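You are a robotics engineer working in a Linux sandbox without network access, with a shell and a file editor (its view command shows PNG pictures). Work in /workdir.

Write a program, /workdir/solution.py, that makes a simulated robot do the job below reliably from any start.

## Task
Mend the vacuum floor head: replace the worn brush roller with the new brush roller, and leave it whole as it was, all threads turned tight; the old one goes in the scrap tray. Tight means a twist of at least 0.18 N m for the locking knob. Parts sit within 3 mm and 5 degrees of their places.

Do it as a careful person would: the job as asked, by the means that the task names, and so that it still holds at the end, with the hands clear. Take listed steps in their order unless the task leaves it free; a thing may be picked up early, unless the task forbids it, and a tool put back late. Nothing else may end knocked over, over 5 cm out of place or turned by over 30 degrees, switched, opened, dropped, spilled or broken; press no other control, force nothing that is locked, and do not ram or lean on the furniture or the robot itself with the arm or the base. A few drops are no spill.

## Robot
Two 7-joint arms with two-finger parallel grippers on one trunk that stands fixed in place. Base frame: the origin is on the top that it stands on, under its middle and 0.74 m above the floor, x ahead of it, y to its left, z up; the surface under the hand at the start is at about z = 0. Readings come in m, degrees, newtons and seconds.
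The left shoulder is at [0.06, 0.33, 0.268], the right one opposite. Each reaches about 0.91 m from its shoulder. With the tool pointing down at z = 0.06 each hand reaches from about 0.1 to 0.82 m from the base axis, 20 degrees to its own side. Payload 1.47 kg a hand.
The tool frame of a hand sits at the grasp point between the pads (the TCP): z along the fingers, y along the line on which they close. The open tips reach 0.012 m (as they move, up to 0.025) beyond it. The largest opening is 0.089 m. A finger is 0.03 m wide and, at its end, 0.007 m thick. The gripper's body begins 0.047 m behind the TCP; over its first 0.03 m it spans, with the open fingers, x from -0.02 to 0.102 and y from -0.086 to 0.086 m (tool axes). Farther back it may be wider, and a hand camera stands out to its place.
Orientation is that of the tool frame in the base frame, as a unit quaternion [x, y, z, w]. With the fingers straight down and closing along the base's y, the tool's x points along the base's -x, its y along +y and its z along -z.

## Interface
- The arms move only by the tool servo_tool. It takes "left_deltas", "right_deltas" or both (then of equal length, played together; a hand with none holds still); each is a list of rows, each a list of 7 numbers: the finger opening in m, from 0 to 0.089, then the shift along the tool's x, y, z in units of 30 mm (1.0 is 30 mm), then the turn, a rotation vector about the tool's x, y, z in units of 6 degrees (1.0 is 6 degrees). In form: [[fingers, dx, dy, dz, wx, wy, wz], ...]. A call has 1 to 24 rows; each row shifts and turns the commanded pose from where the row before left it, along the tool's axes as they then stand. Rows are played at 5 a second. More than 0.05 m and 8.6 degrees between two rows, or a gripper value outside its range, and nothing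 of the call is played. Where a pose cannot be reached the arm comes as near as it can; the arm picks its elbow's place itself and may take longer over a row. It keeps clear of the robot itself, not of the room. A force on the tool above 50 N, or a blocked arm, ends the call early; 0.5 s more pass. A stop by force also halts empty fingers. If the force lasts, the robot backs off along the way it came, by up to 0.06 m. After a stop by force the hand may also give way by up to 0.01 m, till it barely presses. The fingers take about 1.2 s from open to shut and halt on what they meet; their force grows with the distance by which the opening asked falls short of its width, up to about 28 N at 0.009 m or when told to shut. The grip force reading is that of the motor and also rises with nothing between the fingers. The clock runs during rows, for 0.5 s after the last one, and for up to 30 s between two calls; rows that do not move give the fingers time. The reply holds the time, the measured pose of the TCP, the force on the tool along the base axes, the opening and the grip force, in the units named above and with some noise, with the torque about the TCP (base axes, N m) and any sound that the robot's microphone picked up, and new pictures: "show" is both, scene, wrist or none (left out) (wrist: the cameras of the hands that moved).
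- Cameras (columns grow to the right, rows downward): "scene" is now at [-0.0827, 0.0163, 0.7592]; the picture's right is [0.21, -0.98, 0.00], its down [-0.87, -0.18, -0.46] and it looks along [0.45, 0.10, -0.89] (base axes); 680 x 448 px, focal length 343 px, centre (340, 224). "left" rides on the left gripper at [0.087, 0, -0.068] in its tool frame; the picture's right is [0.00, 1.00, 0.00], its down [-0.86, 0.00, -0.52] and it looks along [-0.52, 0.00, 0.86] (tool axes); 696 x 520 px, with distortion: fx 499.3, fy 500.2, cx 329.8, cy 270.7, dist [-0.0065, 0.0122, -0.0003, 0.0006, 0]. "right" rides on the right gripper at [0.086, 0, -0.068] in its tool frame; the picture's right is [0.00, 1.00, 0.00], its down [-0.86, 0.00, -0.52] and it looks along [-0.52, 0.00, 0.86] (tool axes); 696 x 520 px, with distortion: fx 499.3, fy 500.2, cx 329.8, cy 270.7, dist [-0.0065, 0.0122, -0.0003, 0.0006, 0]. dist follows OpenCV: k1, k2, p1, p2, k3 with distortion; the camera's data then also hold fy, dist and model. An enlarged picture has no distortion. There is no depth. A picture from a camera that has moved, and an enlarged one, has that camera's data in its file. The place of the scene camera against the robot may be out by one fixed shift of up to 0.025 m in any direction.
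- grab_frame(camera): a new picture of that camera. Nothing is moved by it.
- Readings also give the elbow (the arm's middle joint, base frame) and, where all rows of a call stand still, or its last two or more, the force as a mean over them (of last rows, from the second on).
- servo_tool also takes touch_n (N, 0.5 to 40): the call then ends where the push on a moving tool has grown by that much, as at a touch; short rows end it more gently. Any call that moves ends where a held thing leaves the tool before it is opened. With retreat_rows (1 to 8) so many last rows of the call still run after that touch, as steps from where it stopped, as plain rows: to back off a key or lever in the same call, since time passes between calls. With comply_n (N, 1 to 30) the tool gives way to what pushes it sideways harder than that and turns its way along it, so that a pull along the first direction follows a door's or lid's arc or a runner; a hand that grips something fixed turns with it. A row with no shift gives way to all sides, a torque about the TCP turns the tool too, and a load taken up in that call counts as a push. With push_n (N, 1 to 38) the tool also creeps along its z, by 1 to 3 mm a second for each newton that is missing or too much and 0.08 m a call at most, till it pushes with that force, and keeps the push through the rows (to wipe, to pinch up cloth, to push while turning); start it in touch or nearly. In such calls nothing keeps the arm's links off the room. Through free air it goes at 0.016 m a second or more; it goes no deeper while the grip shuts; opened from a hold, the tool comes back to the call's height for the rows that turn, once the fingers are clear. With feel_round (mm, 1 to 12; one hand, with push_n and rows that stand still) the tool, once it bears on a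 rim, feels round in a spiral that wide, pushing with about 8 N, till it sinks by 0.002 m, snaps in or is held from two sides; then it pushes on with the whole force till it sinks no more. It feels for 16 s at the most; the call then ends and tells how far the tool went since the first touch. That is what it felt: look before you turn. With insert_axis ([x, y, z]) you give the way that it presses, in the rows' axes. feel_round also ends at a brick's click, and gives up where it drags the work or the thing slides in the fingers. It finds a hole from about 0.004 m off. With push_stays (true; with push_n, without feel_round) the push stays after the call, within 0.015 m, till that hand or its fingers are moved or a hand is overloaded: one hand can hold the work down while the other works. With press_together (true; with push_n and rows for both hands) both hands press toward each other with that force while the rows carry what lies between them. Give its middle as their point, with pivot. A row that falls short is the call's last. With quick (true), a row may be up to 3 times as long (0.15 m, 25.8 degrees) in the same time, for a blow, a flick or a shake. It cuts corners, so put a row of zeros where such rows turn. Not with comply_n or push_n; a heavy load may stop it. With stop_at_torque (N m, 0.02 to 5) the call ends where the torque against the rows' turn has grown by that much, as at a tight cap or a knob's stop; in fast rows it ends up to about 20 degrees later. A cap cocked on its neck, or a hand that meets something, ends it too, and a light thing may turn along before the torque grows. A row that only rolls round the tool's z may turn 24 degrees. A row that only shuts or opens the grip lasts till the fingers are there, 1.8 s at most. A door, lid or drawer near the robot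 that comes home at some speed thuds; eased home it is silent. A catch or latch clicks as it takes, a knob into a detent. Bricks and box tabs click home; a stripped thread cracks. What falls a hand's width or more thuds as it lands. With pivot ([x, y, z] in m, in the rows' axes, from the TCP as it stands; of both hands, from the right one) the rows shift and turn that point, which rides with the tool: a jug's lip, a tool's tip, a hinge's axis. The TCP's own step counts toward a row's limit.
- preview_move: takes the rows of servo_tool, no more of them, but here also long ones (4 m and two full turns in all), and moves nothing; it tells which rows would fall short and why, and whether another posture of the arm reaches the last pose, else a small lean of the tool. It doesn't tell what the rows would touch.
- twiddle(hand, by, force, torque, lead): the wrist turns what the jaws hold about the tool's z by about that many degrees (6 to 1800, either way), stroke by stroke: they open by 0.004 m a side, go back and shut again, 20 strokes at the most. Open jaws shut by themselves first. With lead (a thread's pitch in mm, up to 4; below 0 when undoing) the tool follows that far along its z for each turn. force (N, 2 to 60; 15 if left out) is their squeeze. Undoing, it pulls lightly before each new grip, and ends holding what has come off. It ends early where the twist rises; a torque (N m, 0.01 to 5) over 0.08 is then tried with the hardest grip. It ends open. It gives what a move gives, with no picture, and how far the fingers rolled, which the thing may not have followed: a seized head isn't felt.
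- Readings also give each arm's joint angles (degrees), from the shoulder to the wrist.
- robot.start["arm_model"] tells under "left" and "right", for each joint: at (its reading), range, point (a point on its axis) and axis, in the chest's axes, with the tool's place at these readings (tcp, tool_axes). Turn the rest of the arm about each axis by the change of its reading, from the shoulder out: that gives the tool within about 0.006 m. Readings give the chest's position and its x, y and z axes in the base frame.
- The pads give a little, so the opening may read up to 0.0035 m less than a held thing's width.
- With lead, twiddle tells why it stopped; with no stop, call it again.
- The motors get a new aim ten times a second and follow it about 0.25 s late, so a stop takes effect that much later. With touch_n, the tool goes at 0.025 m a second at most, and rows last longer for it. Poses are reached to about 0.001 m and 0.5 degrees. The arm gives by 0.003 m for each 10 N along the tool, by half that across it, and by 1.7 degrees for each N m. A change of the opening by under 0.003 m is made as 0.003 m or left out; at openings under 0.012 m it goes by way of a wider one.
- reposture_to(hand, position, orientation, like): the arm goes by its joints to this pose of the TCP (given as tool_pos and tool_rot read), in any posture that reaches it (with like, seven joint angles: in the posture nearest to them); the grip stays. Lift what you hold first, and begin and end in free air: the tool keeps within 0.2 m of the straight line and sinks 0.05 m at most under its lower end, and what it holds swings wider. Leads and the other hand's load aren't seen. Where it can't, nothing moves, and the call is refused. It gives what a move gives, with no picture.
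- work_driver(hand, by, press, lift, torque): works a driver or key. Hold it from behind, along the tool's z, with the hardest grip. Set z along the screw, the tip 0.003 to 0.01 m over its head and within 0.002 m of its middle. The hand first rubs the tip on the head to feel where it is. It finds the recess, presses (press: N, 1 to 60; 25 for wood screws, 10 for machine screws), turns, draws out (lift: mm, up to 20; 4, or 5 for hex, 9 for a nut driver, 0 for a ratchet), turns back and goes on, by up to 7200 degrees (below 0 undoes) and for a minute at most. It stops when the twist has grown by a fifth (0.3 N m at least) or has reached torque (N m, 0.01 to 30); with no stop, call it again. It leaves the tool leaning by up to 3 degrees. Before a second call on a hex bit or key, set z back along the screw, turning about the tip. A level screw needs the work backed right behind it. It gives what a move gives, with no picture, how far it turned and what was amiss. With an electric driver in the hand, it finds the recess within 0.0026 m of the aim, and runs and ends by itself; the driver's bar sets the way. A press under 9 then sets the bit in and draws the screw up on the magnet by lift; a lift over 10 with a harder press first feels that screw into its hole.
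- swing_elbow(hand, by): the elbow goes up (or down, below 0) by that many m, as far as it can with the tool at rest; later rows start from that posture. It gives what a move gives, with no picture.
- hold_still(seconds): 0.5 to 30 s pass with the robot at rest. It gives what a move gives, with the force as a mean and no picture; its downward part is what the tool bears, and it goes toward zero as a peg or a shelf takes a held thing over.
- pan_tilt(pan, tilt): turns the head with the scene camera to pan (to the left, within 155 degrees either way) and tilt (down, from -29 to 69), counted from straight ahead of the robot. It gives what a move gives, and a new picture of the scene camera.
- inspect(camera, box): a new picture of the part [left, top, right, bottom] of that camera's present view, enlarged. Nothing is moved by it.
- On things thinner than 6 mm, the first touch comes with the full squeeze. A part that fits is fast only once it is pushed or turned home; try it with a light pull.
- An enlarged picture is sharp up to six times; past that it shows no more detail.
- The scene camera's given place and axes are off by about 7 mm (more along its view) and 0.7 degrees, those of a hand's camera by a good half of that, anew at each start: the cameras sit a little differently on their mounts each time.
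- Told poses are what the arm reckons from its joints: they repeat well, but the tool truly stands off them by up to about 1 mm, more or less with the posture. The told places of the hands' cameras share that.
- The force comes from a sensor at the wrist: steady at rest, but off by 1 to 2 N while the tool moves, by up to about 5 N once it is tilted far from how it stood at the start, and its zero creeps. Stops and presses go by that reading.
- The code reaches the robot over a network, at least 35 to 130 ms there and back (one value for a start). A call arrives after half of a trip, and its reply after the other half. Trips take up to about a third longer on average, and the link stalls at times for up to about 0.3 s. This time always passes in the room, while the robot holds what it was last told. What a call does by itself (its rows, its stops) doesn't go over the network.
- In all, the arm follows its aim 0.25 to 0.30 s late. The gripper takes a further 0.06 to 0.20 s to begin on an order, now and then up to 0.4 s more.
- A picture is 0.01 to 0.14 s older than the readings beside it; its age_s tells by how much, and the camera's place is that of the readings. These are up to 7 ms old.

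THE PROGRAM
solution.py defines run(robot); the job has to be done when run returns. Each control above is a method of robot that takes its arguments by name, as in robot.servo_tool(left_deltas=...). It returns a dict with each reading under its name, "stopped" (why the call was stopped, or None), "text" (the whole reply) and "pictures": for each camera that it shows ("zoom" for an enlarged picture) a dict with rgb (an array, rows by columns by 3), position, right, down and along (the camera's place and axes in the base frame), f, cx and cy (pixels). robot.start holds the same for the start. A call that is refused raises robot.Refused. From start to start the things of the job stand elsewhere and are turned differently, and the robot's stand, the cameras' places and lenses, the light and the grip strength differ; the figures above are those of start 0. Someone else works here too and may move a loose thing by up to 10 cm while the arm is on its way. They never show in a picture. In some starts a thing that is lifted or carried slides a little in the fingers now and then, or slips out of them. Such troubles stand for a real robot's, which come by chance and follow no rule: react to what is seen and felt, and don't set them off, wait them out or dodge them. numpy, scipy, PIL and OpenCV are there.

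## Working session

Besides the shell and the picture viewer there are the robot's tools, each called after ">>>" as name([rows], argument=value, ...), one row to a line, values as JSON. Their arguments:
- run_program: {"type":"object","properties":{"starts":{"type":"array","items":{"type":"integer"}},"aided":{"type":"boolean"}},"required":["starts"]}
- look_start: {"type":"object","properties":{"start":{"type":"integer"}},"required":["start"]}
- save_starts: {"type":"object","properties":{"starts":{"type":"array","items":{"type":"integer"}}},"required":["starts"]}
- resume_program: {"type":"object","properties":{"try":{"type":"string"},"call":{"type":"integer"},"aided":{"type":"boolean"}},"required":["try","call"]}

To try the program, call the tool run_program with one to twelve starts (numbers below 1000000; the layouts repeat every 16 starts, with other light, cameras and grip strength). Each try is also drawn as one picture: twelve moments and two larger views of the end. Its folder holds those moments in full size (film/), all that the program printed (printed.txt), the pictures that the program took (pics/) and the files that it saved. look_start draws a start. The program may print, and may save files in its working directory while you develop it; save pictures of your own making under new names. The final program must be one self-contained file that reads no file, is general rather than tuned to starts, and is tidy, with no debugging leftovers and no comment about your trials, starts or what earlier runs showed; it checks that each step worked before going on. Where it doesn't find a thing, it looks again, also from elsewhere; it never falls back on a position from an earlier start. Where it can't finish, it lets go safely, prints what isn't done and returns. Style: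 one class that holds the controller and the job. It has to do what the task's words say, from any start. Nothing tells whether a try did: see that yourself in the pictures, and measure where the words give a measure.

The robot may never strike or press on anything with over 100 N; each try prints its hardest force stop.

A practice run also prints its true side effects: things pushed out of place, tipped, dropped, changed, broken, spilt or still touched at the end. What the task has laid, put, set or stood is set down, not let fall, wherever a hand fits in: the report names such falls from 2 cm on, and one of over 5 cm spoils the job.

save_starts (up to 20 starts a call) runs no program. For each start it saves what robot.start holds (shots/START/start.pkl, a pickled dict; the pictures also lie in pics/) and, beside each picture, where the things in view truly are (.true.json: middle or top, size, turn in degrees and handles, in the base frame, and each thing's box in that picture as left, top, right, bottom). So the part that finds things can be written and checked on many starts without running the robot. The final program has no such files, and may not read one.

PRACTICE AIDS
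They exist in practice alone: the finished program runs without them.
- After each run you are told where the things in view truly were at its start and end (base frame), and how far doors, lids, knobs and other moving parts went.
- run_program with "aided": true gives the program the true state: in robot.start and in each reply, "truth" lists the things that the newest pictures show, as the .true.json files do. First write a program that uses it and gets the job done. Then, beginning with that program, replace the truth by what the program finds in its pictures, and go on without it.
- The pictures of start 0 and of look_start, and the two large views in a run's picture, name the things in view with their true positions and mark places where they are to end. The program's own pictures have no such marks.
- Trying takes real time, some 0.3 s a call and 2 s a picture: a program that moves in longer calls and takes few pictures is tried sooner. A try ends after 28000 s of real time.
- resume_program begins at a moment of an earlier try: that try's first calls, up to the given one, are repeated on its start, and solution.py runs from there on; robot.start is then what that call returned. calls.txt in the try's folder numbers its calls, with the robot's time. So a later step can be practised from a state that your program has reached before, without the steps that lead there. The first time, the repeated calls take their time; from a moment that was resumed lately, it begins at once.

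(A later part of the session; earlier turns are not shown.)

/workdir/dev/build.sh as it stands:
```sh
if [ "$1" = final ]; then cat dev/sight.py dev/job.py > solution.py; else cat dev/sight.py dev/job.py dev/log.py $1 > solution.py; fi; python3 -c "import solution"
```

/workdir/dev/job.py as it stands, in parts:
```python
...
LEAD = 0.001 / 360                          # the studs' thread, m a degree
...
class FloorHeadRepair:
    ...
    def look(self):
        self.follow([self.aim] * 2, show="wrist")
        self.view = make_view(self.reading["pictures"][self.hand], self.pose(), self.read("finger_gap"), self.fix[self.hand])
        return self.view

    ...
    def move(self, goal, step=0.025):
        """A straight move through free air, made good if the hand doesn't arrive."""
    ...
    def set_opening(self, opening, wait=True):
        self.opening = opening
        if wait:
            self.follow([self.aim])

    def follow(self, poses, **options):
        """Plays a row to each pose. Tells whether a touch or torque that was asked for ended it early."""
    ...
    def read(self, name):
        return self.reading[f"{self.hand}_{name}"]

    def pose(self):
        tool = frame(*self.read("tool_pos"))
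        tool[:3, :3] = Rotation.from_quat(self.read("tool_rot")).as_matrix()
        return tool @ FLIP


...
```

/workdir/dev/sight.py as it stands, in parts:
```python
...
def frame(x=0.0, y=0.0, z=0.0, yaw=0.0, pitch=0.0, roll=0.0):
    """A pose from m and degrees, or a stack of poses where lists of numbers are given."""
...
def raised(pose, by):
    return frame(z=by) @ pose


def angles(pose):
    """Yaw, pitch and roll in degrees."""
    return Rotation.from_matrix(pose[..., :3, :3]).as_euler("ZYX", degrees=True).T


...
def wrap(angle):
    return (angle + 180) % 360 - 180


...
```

View /tmp/a.png

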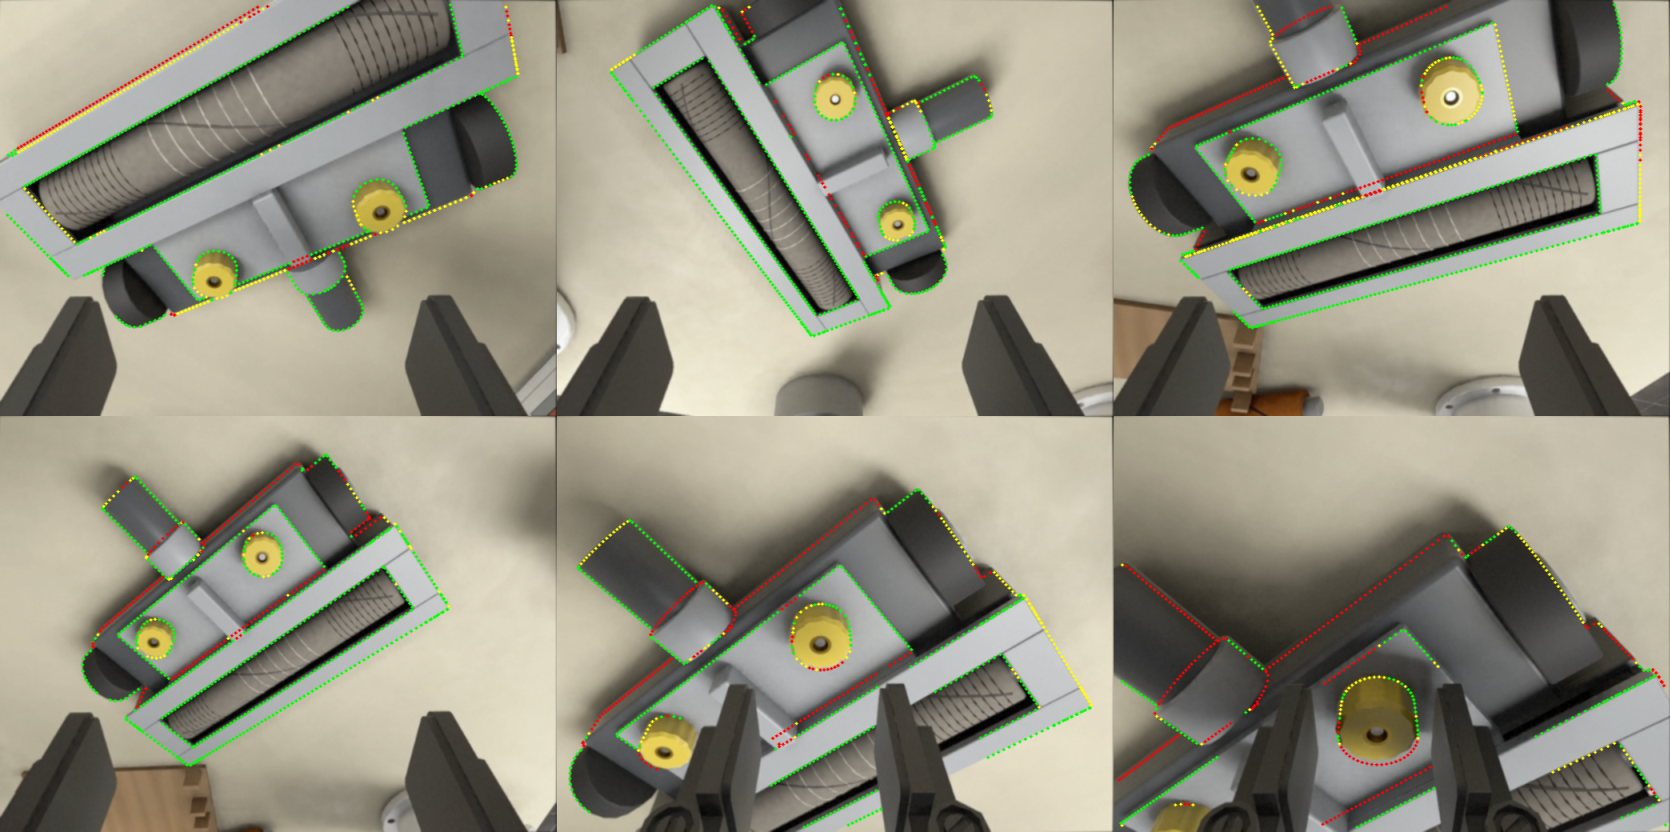

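```bash
cd /workdir
cat > dev/x1.py <<'EOF'
def tr(J, px, tag=''):
    J.look(); T = {t['name'][-4:]: t for t in px.truth if t['name'][-4:] in ('head', 'knob')}
    print('   TRUTH', tag, T['head']['centre'], T['head']['yaw'], 'knob', T['knob']['centre'], 'rel', wrap(T['knob']['yaw'] - T['head']['yaw']))
def turn(J, angle, step, **o):
    turns = np.linspace(0, angle, int(np.ceil(abs(angle) / step)) + 1)[1:]
    before = J.aim
    s = J.follow(list(J.aim @ frame(z=-turns * LEAD, yaw=-turns)), **o)
    if s:
        print('STOP', J.reading['stopped']); J.aim = frame(*before[:3, 3], angles(J.pose())[0])
    return s
def press(J, d): J.follow([raised(J.aim, -d)] * 3)
def ease(J): J.follow([raised(J.aim, J.pose()[2, 3] - J.aim[2, 3])] * 2)
def go(J, px):
    J.hand='right'; J.aim=J.pose(); J.opening=0.038
    J.move(frame(0.2785,0.016,0.0625,93.8))
    J.set_opening(0); tr(J, px)
    press(J, 0.005); turn(J, -50, 4); tr(J, px, 'wrenched'); ease(J)
    turn(J, -150, 24, stop_at_torque=0.08); tr(J, px, 'fast undo')
    J.set_opening(0.036); J.move(raised(J.aim, 0.0625 - J.aim[2, 3])); turn(J, -60, 24); J.set_opening(0)
    turn(J, 220, 10, stop_at_torque=0.08); tr(J, px, 'run down')
    press(J, 0.005); turn(J, 46, 2, stop_at_torque=0.25); tr(J, px, 'torque stop')
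    for i in range(14):
        turn(J, 3, 3)
        if i % 2: tr(J, px)
    ease(J); J.set_opening(0.036); tr(J, px)
EOF
sh dev/build.sh dev/x1.py; cat > dev/show.sh <<'EOF'
cut -c1-${2:-220} runs/$1/log.txt | sed "s/ servo / /; s/J3,7 [-0-9.,]*//; s/{'show': 'wrist'}/L/; s/^ *//"
EOF
```

```text
(no output)
```

>>> resume_program(try="016_start0", call=33, aided=true)

```text
start 0: the program ran to its end; ended at 117 s after 42 calls; force stops 0; side effects: none; picture: runs/018_start0/film.png
truly, at the start (base frame, m): vacuum floor head middle [0.306, 0.059, 0.024], turned -137.0 degrees; new brush roller middle [0.344, 0.428, 0.018], turned -146.0 degrees; sole plate middle [0.284, 0.083, 0.037], turned -137.0 degrees; locking knob middle [0.352, 0.084, 0.039], turned -137.0 degrees; locking knob middle [0.278, 0.016, 0.039], turned -137.0 degrees; worn brush roller middle [0.264, 0.105, 0.026], turned -137.0 degrees; scrap tray top [0.4, -0.26, 0.004], turned -90.0 degrees; brush rest middle [0.412, 0.333, 0.013], turned -84.0 degrees; scrap tray middle [0.4, -0.26, 0.015], turned -90.0 degrees; motor filters box middle [0.43, 0.64, 0.07], turned -78.0 degrees; leaflet middle [0.655, 0.117, 0.133], turned -90.0 degrees; wheel wax tin lid middle [0.41, -0.42, 0.027], turned -90.0 degrees; wheel wax tin middle [0.41, -0.42, 0.013], turned -90.0 degrees
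truly, at the end (base frame, m): vacuum floor head middle [0.327, 0.033, 0.024], turned -177.0 degrees; new brush roller middle [0.344, 0.428, 0.018], turned -146.0 degrees; sole plate middle [0.325, 0.066, 0.037], turned -177.0 degrees; locking knob middle [0.377, 0.023, 0.039], turned -177.0 degrees; locking knob middle [0.277, 0.017, 0.039], turned -176.0 degrees; worn brush roller middle [0.323, 0.095, 0.026], turned -177.0 degrees; scrap tray top [0.4, -0.26, 0.004], turned -90.0 degrees; scrap tray middle [0.4, -0.26, 0.015], turned -90.0 degrees; brush rest middle [0.412, 0.333, 0.013], turned -84.0 degrees; leaflet middle [0.655, 0.117, 0.133], turned -90.0 degrees; motor filters box middle [0.43, 0.64, 0.07], turned -78.0 degrees
```

```bash
cd /workdir && sh dev/show.sh 018_start0
```

```text
#1 t65.8 r n1  (278.5 16.2 62.4|93.8 0.1 0.1) e0.2/0.1 F[-0.1, 0.2, 0.1] Mz-0.02 g0.0375  
#2 t67.0 r n1  (278.4 16.3 62.4|93.8 0.1 0.1) e0.3/0.1 F[0.2, 0.2, 0.0] Mz-0.08 g0.026  
#3 t68.2 r n2 L (278.4 16.3 62.4|93.8 0.1 0.1) e0.3/0.1 F[-0.1, 0.4, 0.6] Mz0.07 g0.026  
TRUTH  [0.306, 0.059, 0.024] -137.0 knob [0.278, 0.016, 0.039] rel 0.0
#4 t69.5 r n3  (278.5 16.5 62.4|93.8 0.1 0.1) e4.9/0.1 F[-2.9, -4.2, 11.8] Mz0.02 g0.026  
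#5 t72.8 r n13  (278.1 16.6 61.0|143.7 -0.1 -0.2) e3.4/0.2 F[-2.8, -2.1, 9.3] Mz-0.05 g0.0248  
#6 t73.9 r n2 L (278.1 16.6 61.0|143.7 -0.1 -0.2) e3.4/0.2 F[-2.7, -2.0, 9.3] Mz-0.04 g0.0248  
TRUTH wrenched [0.307, 0.059, 0.024] -137.0 knob [0.279, 0.016, 0.039] rel 28.0
#7 t75.0 r n2  (278.1 16.2 61.0|143.8 -0.2 -0.2) e0.4/0.3 F[-0.4, 2.4, 0.2] Mz0.01 g0.0248  
#8 t77.5 r n7 {'stop_at_torque': 0.08} (278.8 16.2 61.4|-66.1 -0.1 0.1) e0.4/0.2 F[1.7, 0.3, -0.3] Mz-0.02 g0.0248  
#9 t78.6 r n2 L (278.8 16.2 61.4|-66.2 -0.1 0.1) e0.4/0.1 F[1.6, 0.2, 0.1] Mz0.01 g0.0248  
TRUTH fast undo [0.306, 0.061, 0.024] -137.0 knob [0.278, 0.018, 0.039] rel 178.0
#10 t79.9 r n1  (278.0 15.9 61.4|-66.2 -0.1 0.1) e0.5/0.1 F[0.0, 0.0, 0.3] Mz-0.01 g0.036  
#11 t80.8 r n1  (278.0 15.9 62.2|-66.2 -0.1 0.1) e0.6/0.1 F[0.2, 0.2, 0.4] Mz-0.01 g0.036  
#12 t82.1 r n3  (278.4 15.8 62.2|-6.0 -0.1 0.1) e0.5/0.3 F[0.2, -0.1, 0.0] Mz-0.01 g0.036  
#13 t83.6 r n1  (278.4 16.5 62.5|-6.1 -0.1 0.1) e0.5/0.2 F[0.6, 2.7, 0.7] Mz0.0 g0.0255  
#14 t88.2 r n22 {'stop_at_torque': 0.08} (278.1 16.1 62.1|-172.3 -0.0 0.1) e0.4/53.9 F[0.3, -0.6, 0.3] Mz-0.14 g0.0253  stopped in row 18 (right hand): the torque grew by the amount asked; the comm
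STOP stopped in row 18 (right hand): the torque grew by the amount asked; the commanded pose is now the measured one
#15 t89.3 r n2 L (278.0 16.2 62.1|-172.0 -0.0 0.1) e0.8/0.4 F[1.0, -1.4, 0.0] Mz-0.1 g0.0253  
TRUTH run down [0.306, 0.059, 0.024] -137.0 knob [0.278, 0.016, 0.039] rel 6.0
#16 t90.6 r n3  (278.3 16.9 62.0|-171.7 0.1 0.1) e4.4/0.6 F[-1.8, -4.6, 11.1] Mz0.05 g0.0253  
#17 t91.7 r n23 {'stop_at_torque': 0.25} (278.0 18.0 62.2|-172.7 0.1 0.1) e5.1/45.7 F[-0.6, -0.8, 0.5] Mz-0.07 g0.0253  stopped in row 3 (right hand): the torque grew by the amount asked; the comma
STOP stopped in row 3 (right hand): the torque grew by the amount asked; the commanded pose is now the measured one
#18 t92.8 r n2 L (278.1 18.0 62.2|-172.7 0.1 0.1) e5.0/0.2 F[-0.9, -0.1, 0.2] Mz0.05 g0.0253  
TRUTH torque stop [0.307, 0.061, 0.024] -137.0 knob [0.278, 0.018, 0.039] rel 3.0
#19 t93.7 r n1  (277.8 18.1 62.2|-175.4 0.1 0.0) e5.1/0.3 F[-1.5, -1.3, 2.0] Mz0.19 g0.0253  
#20 t94.6 r n1  (278.1 18.2 62.2|-178.2 0.1 -0.1) e5.1/0.5 F[-0.2, -0.7, 0.1] Mz0.21 g0.0253  
#21 t95.7 r n2 L (277.7 17.9 62.2|-178.6 0.0 0.0) e5.0/0.0 F[-0.5, -0.4, 0.1] Mz0.18 g0.0253  
TRUTH  [0.309, 0.059, 0.024] -142.0 knob [0.278, 0.018, 0.039] rel 3.0
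#22 t96.6 r n1  (278.9 18.1 62.3|178.4 0.0 0.0) e5.1/0.1 F[0.4, -0.2, 0.3] Mz0.2 g0.0253  
#23 t97.5 r n1  (278.2 17.8 62.3|175.4 0.1 -0.1) e5.0/0.2 F[-0.7, -0.8, 2.0] Mz0.06 g0.0253  
#24 t98.6 r n2 L (278.2 17.8 62.3|175.4 -0.0 -0.1) e5.0/0.1 F[-0.3, 0.4, 0.3] Mz0.07 g0.0253  
TRUTH  [0.313, 0.055, 0.024] -147.0 knob [0.278, 0.018, 0.039] rel 1.0
#25 t99.5 r n1  (278.4 17.7 62.3|172.4 -0.0 -0.1) e5.0/0.1 F[-0.7, -0.7, 0.6] Mz0.2 g0.0253  
#26 t100.4 r n1  (278.4 17.6 62.3|169.4 0.1 -0.1) e5.0/0.2 F[0.3, 0.0, 0.3] Mz0.22 g0.0253  
#27 t101.5 r n2 L (278.3 17.7 62.3|169.3 -0.0 -0.1) e5.0/0.1 F[-1.1, -1.3, 2.2] Mz0.09 g0.0253  
TRUTH  [0.317, 0.051, 0.024] -153.0 knob [0.278, 0.018, 0.039] rel 1.0
#28 t102.5 r n1  (278.4 17.6 62.3|166.2 -0.0 -0.1) e5.0/0.2 F[0.6, 0.7, 0.1] Mz0.18 g0.0253  
#29 t103.4 r n1  (278.2 17.8 62.3|163.3 0.1 -0.1) e5.0/0.2 F[0.0, -0.3, 1.3] Mz0.13 g0.0253  
#30 t104.5 r n2 L (278.1 17.7 62.3|163.3 -0.0 -0.1) e5.0/0.1 F[-0.7, -0.7, 1.3] Mz0.16 g0.0253  
TRUTH  [0.32, 0.047, 0.024] -159.0 knob [0.278, 0.018, 0.039] rel 1.0
#31 t105.4 r n1  (278.1 17.6 62.3|160.4 0.1 -0.1) e5.0/0.2 F[-0.4, -0.6, 0.4] Mz0.23 g0.0253  
#32 t106.2 r n1  (277.8 18.0 62.3|157.2 0.1 -0.1) e5.2/0.2 F[0.5, 1.3, 0.1] Mz0.1 g0.0253  
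#33 t107.3 r n2 L (277.8 17.8 62.3|157.2 -0.0 -0.1) e5.1/0.2 F[-1.1, -0.6, 1.1] Mz0.11 g0.0253  
TRUTH  [0.323, 0.043, 0.024] -165.0 knob [0.278, 0.018, 0.039] rel 1.0
#34 t108.2 r n1  (278.9 18.1 62.4|154.3 -0.0 -0.1) e5.3/0.1 F[0.2, -0.9, 0.9] Mz0.15 g0.0253  
#35 t109.1 r n1  (278.8 18.3 62.4|151.4 -0.0 -0.1) e5.4/0.1 F[-0.7, -0.3, 0.4] Mz0.04 g0.0253  
#36 t110.2 r n2 L (278.8 18.2 62.4|151.5 -0.0 -0.1) e5.3/0.2 F[-0.5, -0.1, 0.2] Mz0.01 g0.0253  
TRUTH  [0.326, 0.038, 0.024] -171.0 knob [0.279, 0.018, 0.039] rel 1.0
#37 t111.1 r n1  (278.7 18.2 62.4|148.6 -0.1 -0.2) e5.3/0.3 F[0.0, -0.5, 0.9] Mz0.19 g0.0253  
#38 t112.0 r n1  (278.5 18.3 62.4|145.6 -0.1 -0.2) e5.4/0.3 F[-0.7, -0.9, 1.2] Mz0.14 g0.0253  
#39 t113.1 r n2 L (278.5 18.3 62.4|145.6 -0.1 -0.2) e5.4/0.3 F[0.2, 0.2, 0.2] Mz0.12 g0.0253  
TRUTH  [0.328, 0.033, 0.024] -176.0 knob [0.278, 0.018, 0.039] rel 0.0
#40 t114.2 r n2  (277.8 17.2 64.8|145.4 -0.2 0.3) e2.8/0.3 F[-0.1, 0.0, -6.2] Mz0.02 g0.0248  
#41 t116.0 r n1  (278.0 17.2 64.9|145.3 -0.4 0.2) e2.8/0.5 F[0.1, 0.2, 0.4] Mz0.0 g0.036  
#42 t117.1 r n2 L (277.8 17.1 64.7|145.3 -0.4 0.2) e2.6/0.5 F[0.1, 0.0, 0.4] Mz-0.01 g0.036  
TRUTH  [0.327, 0.033, 0.024] -177.0 knob [0.277, 0.017, 0.039] rel 1.0
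```

```bash
cd /workdir && python3 - <<'EOF'
s=open('dev/x1.py').read()
s=s[:s.index('def go')].replace("print('STOP', J.reading['stopped']); J.aim = frame(*before[:3, 3], angles(J.pose())[0])","pass")
open('dev/xlib.py','w').write(s)
open('dev/x1.py','w').write(s+'''
def go(J, px):
    J.hand='right'; J.aim=J.pose(); J.opening=0.038
    J.move(frame(0.2785,0.016,0.0625,115))
    J.set_opening(0)
    press(J, 0.005); turn(J, -40, 4); ease(J); turn(J, -100, 24); tr(J, px, 'wrenched')
    turn(J, 150, 10, stop_at_torque=0.08); tr(J, px, 'run down')
    press(J, 0.005)
    for i in range(12):
        turn(J, 3, 3)
        if i % 2: tr(J, px)
    press(J, 0.004)
    for i in range(12):
        turn(J, 3, 3)
        if i % 2: tr(J, px)
    ease(J); J.set_opening(0.036); tr(J, px)
''')
EOF
sh dev/build.sh dev/x1.py
```

```text
(no output)
```

>>> resume_program(try="016_start0", call=33, aided=true)

```text
start 0: the program ran to its end; ended at 123 s after 50 calls; force stops 0; side effects: none; picture: runs/019_start0/film.png
truly, at the start (base frame, m): vacuum floor head middle [0.306, 0.059, 0.024], turned -137.0 degrees; new brush roller middle [0.344, 0.428, 0.018], turned -146.0 degrees; sole plate middle [0.284, 0.083, 0.037], turned -137.0 degrees; locking knob middle [0.352, 0.084, 0.039], turned -137.0 degrees; locking knob middle [0.278, 0.016, 0.039], turned -137.0 degrees; worn brush roller middle [0.264, 0.105, 0.026], turned -137.0 degrees; scrap tray top [0.4, -0.26, 0.004], turned -90.0 degrees; brush rest middle [0.412, 0.333, 0.013], turned -84.0 degrees; scrap tray middle [0.4, -0.26, 0.015], turned -90.0 degrees; motor filters box middle [0.43, 0.64, 0.07], turned -78.0 degrees; leaflet middle [0.655, 0.117, 0.133], turned -90.0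 degrees; wheel wax tin lid middle [0.41, -0.42, 0.027], turned -90.0 degrees; wheel wax tin middle [0.41, -0.42, 0.013], turned -90.0 degrees
truly, at the end (base frame, m): vacuum floor head middle [0.314, 0.053, 0.024], turned -148.0 degrees; new brush roller middle [0.344, 0.428, 0.018], turned -146.0 degrees; sole plate middle [0.296, 0.082, 0.037], turned -148.0 degrees; locking knob middle [0.363, 0.069, 0.039], turned -148.0 degrees; locking knob middle [0.278, 0.016, 0.039], turned -154.0 degrees; worn brush roller middle [0.281, 0.107, 0.026], turned -148.0 degrees; scrap tray top [0.4, -0.26, 0.004], turned -90.0 degrees; scrap tray middle [0.4, -0.26, 0.015], turned -90.0 degrees; brush rest middle [0.412, 0.333, 0.013], turned -84.0 degrees; leaflet middle [0.655, 0.117, 0.133], turned -90.0 degrees; motor filters box middle [0.43, 0.64, 0.07], turned -78.0 degrees
```

```bash
cd /workdir && sh dev/show.sh 019_start0 130 | sed 's/^#[0-9]* t[0-9.]* r //; s/e[0-9.]*\/[0-9.]* //'
```

```text
n3  (278.0 15.4 61.9|114.7 -0.4 0.1) F[0.1, 0.0, 0.2] Mz-0.01 g0.0375  
n1  (278.2 15.6 62.1|114.7 -0.3 0.0) F[-0.7, -0.4, 1.0] Mz-0.05 g0.0248  
n3  (278.3 15.8 62.1|114.7 -0.3 0.0) F[-3.2, -4.7, 12.2] Mz0.0 g0.0248  
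n10  (278.3 16.5 61.9|154.8 0.3 -0.2) F[-1.6, -2.5, 10.5] Mz-0.05 g0.0248  
n2  (278.2 16.3 61.9|154.8 0.3 -0.2) F[1.6, 1.9, 1.2] Mz-0.05 g0.0248  
n5  (278.6 16.1 62.2|-105.2 0.0 0.0) F[1.0, -0.4, 0.4] Mz-0.04 g0.0248  
n2 L (278.6 16.1 62.2|-105.3 0.0 0.0) F[0.5, -0.2, 0.3] Mz-0.02 g0.0248 
TRUTH wrenched [0.306, 0.059, 0.024] -137.0 knob [0.278, 0.016, 0.039] rel 138.0
n15 {'stop_at_torque': 0.08} (278.3 16.3 61.8|131.6 -0.0 -0.1) F[-0.2, 0.1, 0.2] Mz-0.05 g0.0248 J3
n2 L (278.3 16.3 61.8|131.7 -0.0 -0.1) F[-0.7, -1.4, 1.1] Mz0.01 g0.0248 
TRUTH run down [0.306, 0.059, 0.024] -137.0 knob [0.278, 0.016, 0.039] rel 15.0
n3  (278.7 16.9 61.8|131.7 -0.0 -0.1) F[-1.7, -3.0, 9.9] Mz-0.02 g0.0248  
n1  (278.9 17.3 61.7|128.8 0.0 -0.3) F[-1.0, -2.6, 10.0] Mz0.12 g0.0248  
n1  (278.9 17.3 61.7|126.0 -0.0 -0.3) F[-1.1, -2.3, 9.3] Mz0.16 g0.0248  
n2 L (278.9 17.3 61.7|125.7 -0.1 -0.4) F[-1.4, -3.0, 9.5] Mz0.05 g0.0248 
TRUTH  [0.307, 0.06, 0.024] -137.0 knob [0.279, 0.017, 0.039] rel 10.0
n1  (278.9 17.3 61.6|123.0 -0.1 -0.5) F[-1.2, -2.9, 10.0] Mz0.21 g0.0248  
n1  (279.0 17.3 61.5|120.3 -0.3 -0.2) F[-1.6, -2.8, 10.6] Mz0.24 g0.0248  
n2 L (279.0 17.4 61.4|120.0 -0.0 -0.3) F[-1.5, -3.0, 10.8] Mz0.2 g0.0248 
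TRUTH  [0.307, 0.06, 0.024] -137.0 knob [0.279, 0.017, 0.039] rel 5.0
n1  (278.9 17.4 61.4|117.1 -0.1 -0.4) F[-1.9, -3.4, 10.7] Mz0.28 g0.0248  
n1  (278.9 17.4 61.3|114.4 -0.2 -0.4) F[-1.2, -1.9, 7.8] Mz0.34 g0.0248  
n2 L (279.0 17.3 61.3|114.1 -0.2 -0.4) F[-1.2, -2.0, 8.4] Mz0.27 g0.0248 
TRUTH  [0.307, 0.06, 0.024] -137.0 knob [0.279, 0.017, 0.039] rel 1.0
n1  (279.1 17.5 61.3|111.5 -0.2 -0.3) F[-1.3, -2.0, 7.4] Mz0.37 g0.0248  
n1  (278.7 18.1 61.0|108.6 -0.3 -0.4) F[-0.8, -1.3, 7.7] Mz0.36 g0.0253  
n2 L (278.7 18.1 61.0|108.2 -0.3 -0.4) F[-1.3, -1.3, 7.8] Mz0.34 g0.0253 
TRUTH  [0.307, 0.061, 0.024] -138.0 knob [0.279, 0.018, 0.039] rel -3.0
n1  (278.7 18.2 60.8|105.3 -0.2 -0.4) F[-0.7, -0.2, 6.6] Mz0.37 g0.0253  
n1  (278.9 18.1 60.6|102.3 -0.3 -0.2) F[-0.5, -0.7, 6.6] Mz0.36 g0.0255  
n2 L (278.9 18.1 60.5|102.1 -0.4 -0.1) F[-1.2, -0.5, 6.8] Mz0.3 g0.0255 
TRUTH  [0.308, 0.06, 0.024] -138.0 knob [0.279, 0.018, 0.039] rel -4.0
n1  (279.0 18.3 60.3|99.3 -0.3 -0.3) F[-0.8, -0.5, 6.8] Mz0.3 g0.0255  
n1  (279.0 18.4 60.1|96.2 -0.2 -0.3) F[-0.2, 0.6, 4.9] Mz0.32 g0.026  
n2 L (279.0 18.4 60.1|96.0 -0.2 -0.2) F[-0.6, 0.7, 4.8] Mz0.2 g0.026 
TRUTH  [0.308, 0.06, 0.024] -138.0 knob [0.279, 0.018, 0.039] rel -4.0
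n3  (279.1 18.4 60.0|95.9 -0.1 -0.1) F[-3.7, -3.7, 14.6] Mz0.11 g0.026  
n1  (278.8 18.4 59.6|93.4 -0.4 -0.3) F[-3.2, -3.1, 14.2] Mz0.24 g0.026  
n1  (278.9 18.6 59.1|90.2 -0.4 -0.2) F[-3.5, -2.9, 13.8] Mz0.17 g0.026  
n2 L (279.0 18.6 59.0|90.0 -0.4 -0.2) F[-3.5, -2.9, 14.1] Mz0.06 g0.026 
TRUTH  [0.308, 0.06, 0.024] -138.0 knob [0.279, 0.018, 0.039] rel -4.0
n1  (279.1 18.6 58.6|87.0 -0.5 -0.1) F[-2.8, -2.2, 11.7] Mz0.15 g0.026  
n1  (279.2 18.8 58.2|83.9 -0.3 -0.1) F[-3.0, -2.2, 12.0] Mz0.09 g0.0255  
n2 L (279.2 18.7 58.2|83.8 -0.4 -0.1) F[-3.1, -1.8, 12.1] Mz-0.03 g0.0255 
TRUTH  [0.308, 0.06, 0.024] -138.0 knob [0.279, 0.018, 0.039] rel -4.0
n1  (279.2 18.9 57.9|81.0 -0.6 -0.2) F[-2.5, -1.8, 11.3] Mz0.07 g0.0255  
n1  (279.3 18.6 57.7|77.9 -0.3 0.0) F[-1.4, -0.7, 9.9] Mz0.04 g0.0253  
n2 L (279.4 18.9 57.7|77.7 -0.3 0.0) F[-2.3, -1.6, 10.4] Mz-0.1 g0.0253 
TRUTH  [0.308, 0.06, 0.024] -138.0 knob [0.279, 0.018, 0.039] rel -4.0
n1  (279.5 19.1 57.5|75.3 -0.3 -0.1) F[-1.0, -1.7, 9.5] Mz0.19 g0.0248  
n1  (279.2 19.1 57.5|72.3 -0.1 -0.2) F[0.3, -1.6, 9.7] Mz0.42 g0.0248  
n2 L (279.2 19.1 57.5|72.0 -0.2 -0.1) F[0.5, -0.6, 8.6] Mz0.15 g0.0248 
TRUTH  [0.308, 0.06, 0.024] -139.0 knob [0.279, 0.018, 0.039] rel -5.0
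n1  (279.4 19.1 57.5|69.6 -0.3 -0.1) F[-0.9, -1.4, 9.5] Mz0.38 g0.0248  
n1  (279.2 19.0 57.5|66.6 -0.5 -0.1) F[0.1, -0.9, 9.3] Mz0.41 g0.0248  
n2 L (279.2 18.9 57.5|66.3 -0.4 -0.2) F[-0.1, -1.0, 9.8] Mz0.26 g0.0248 
TRUTH  [0.31, 0.058, 0.024] -142.0 knob [0.278, 0.018, 0.039] rel -6.0
n1  (280.4 18.5 57.4|63.1 -0.5 -0.1) F[1.9, -1.1, 8.8] Mz0.25 g0.0248  
n1  (279.5 19.1 57.5|60.3 -0.5 -0.0) F[-0.5, 1.2, 9.7] Mz0.36 g0.0248  
n2 L (279.6 18.9 57.5|60.0 -0.5 -0.0) F[-0.3, 1.1, 9.0] Mz0.29 g0.0248 
TRUTH  [0.315, 0.056, 0.024] -148.0 knob [0.279, 0.018, 0.039] rel -6.0
n2  (278.6 17.2 57.4|59.6 -0.4 0.0) F[1.0, 1.6, -0.1] Mz0.02 g0.0248  
n1  (278.5 16.0 57.4|59.6 -0.4 0.0) F[-0.1, 0.4, 0.0] Mz-0.01 g0.036  
n2 L (278.6 16.1 57.5|59.6 -0.4 0.0) F[0.1, 0.2, -0.1] Mz0.0 g0.036 
TRUTH  [0.314, 0.053, 0.024] -148.0 knob [0.278, 0.016, 0.039] rel -6.0
```

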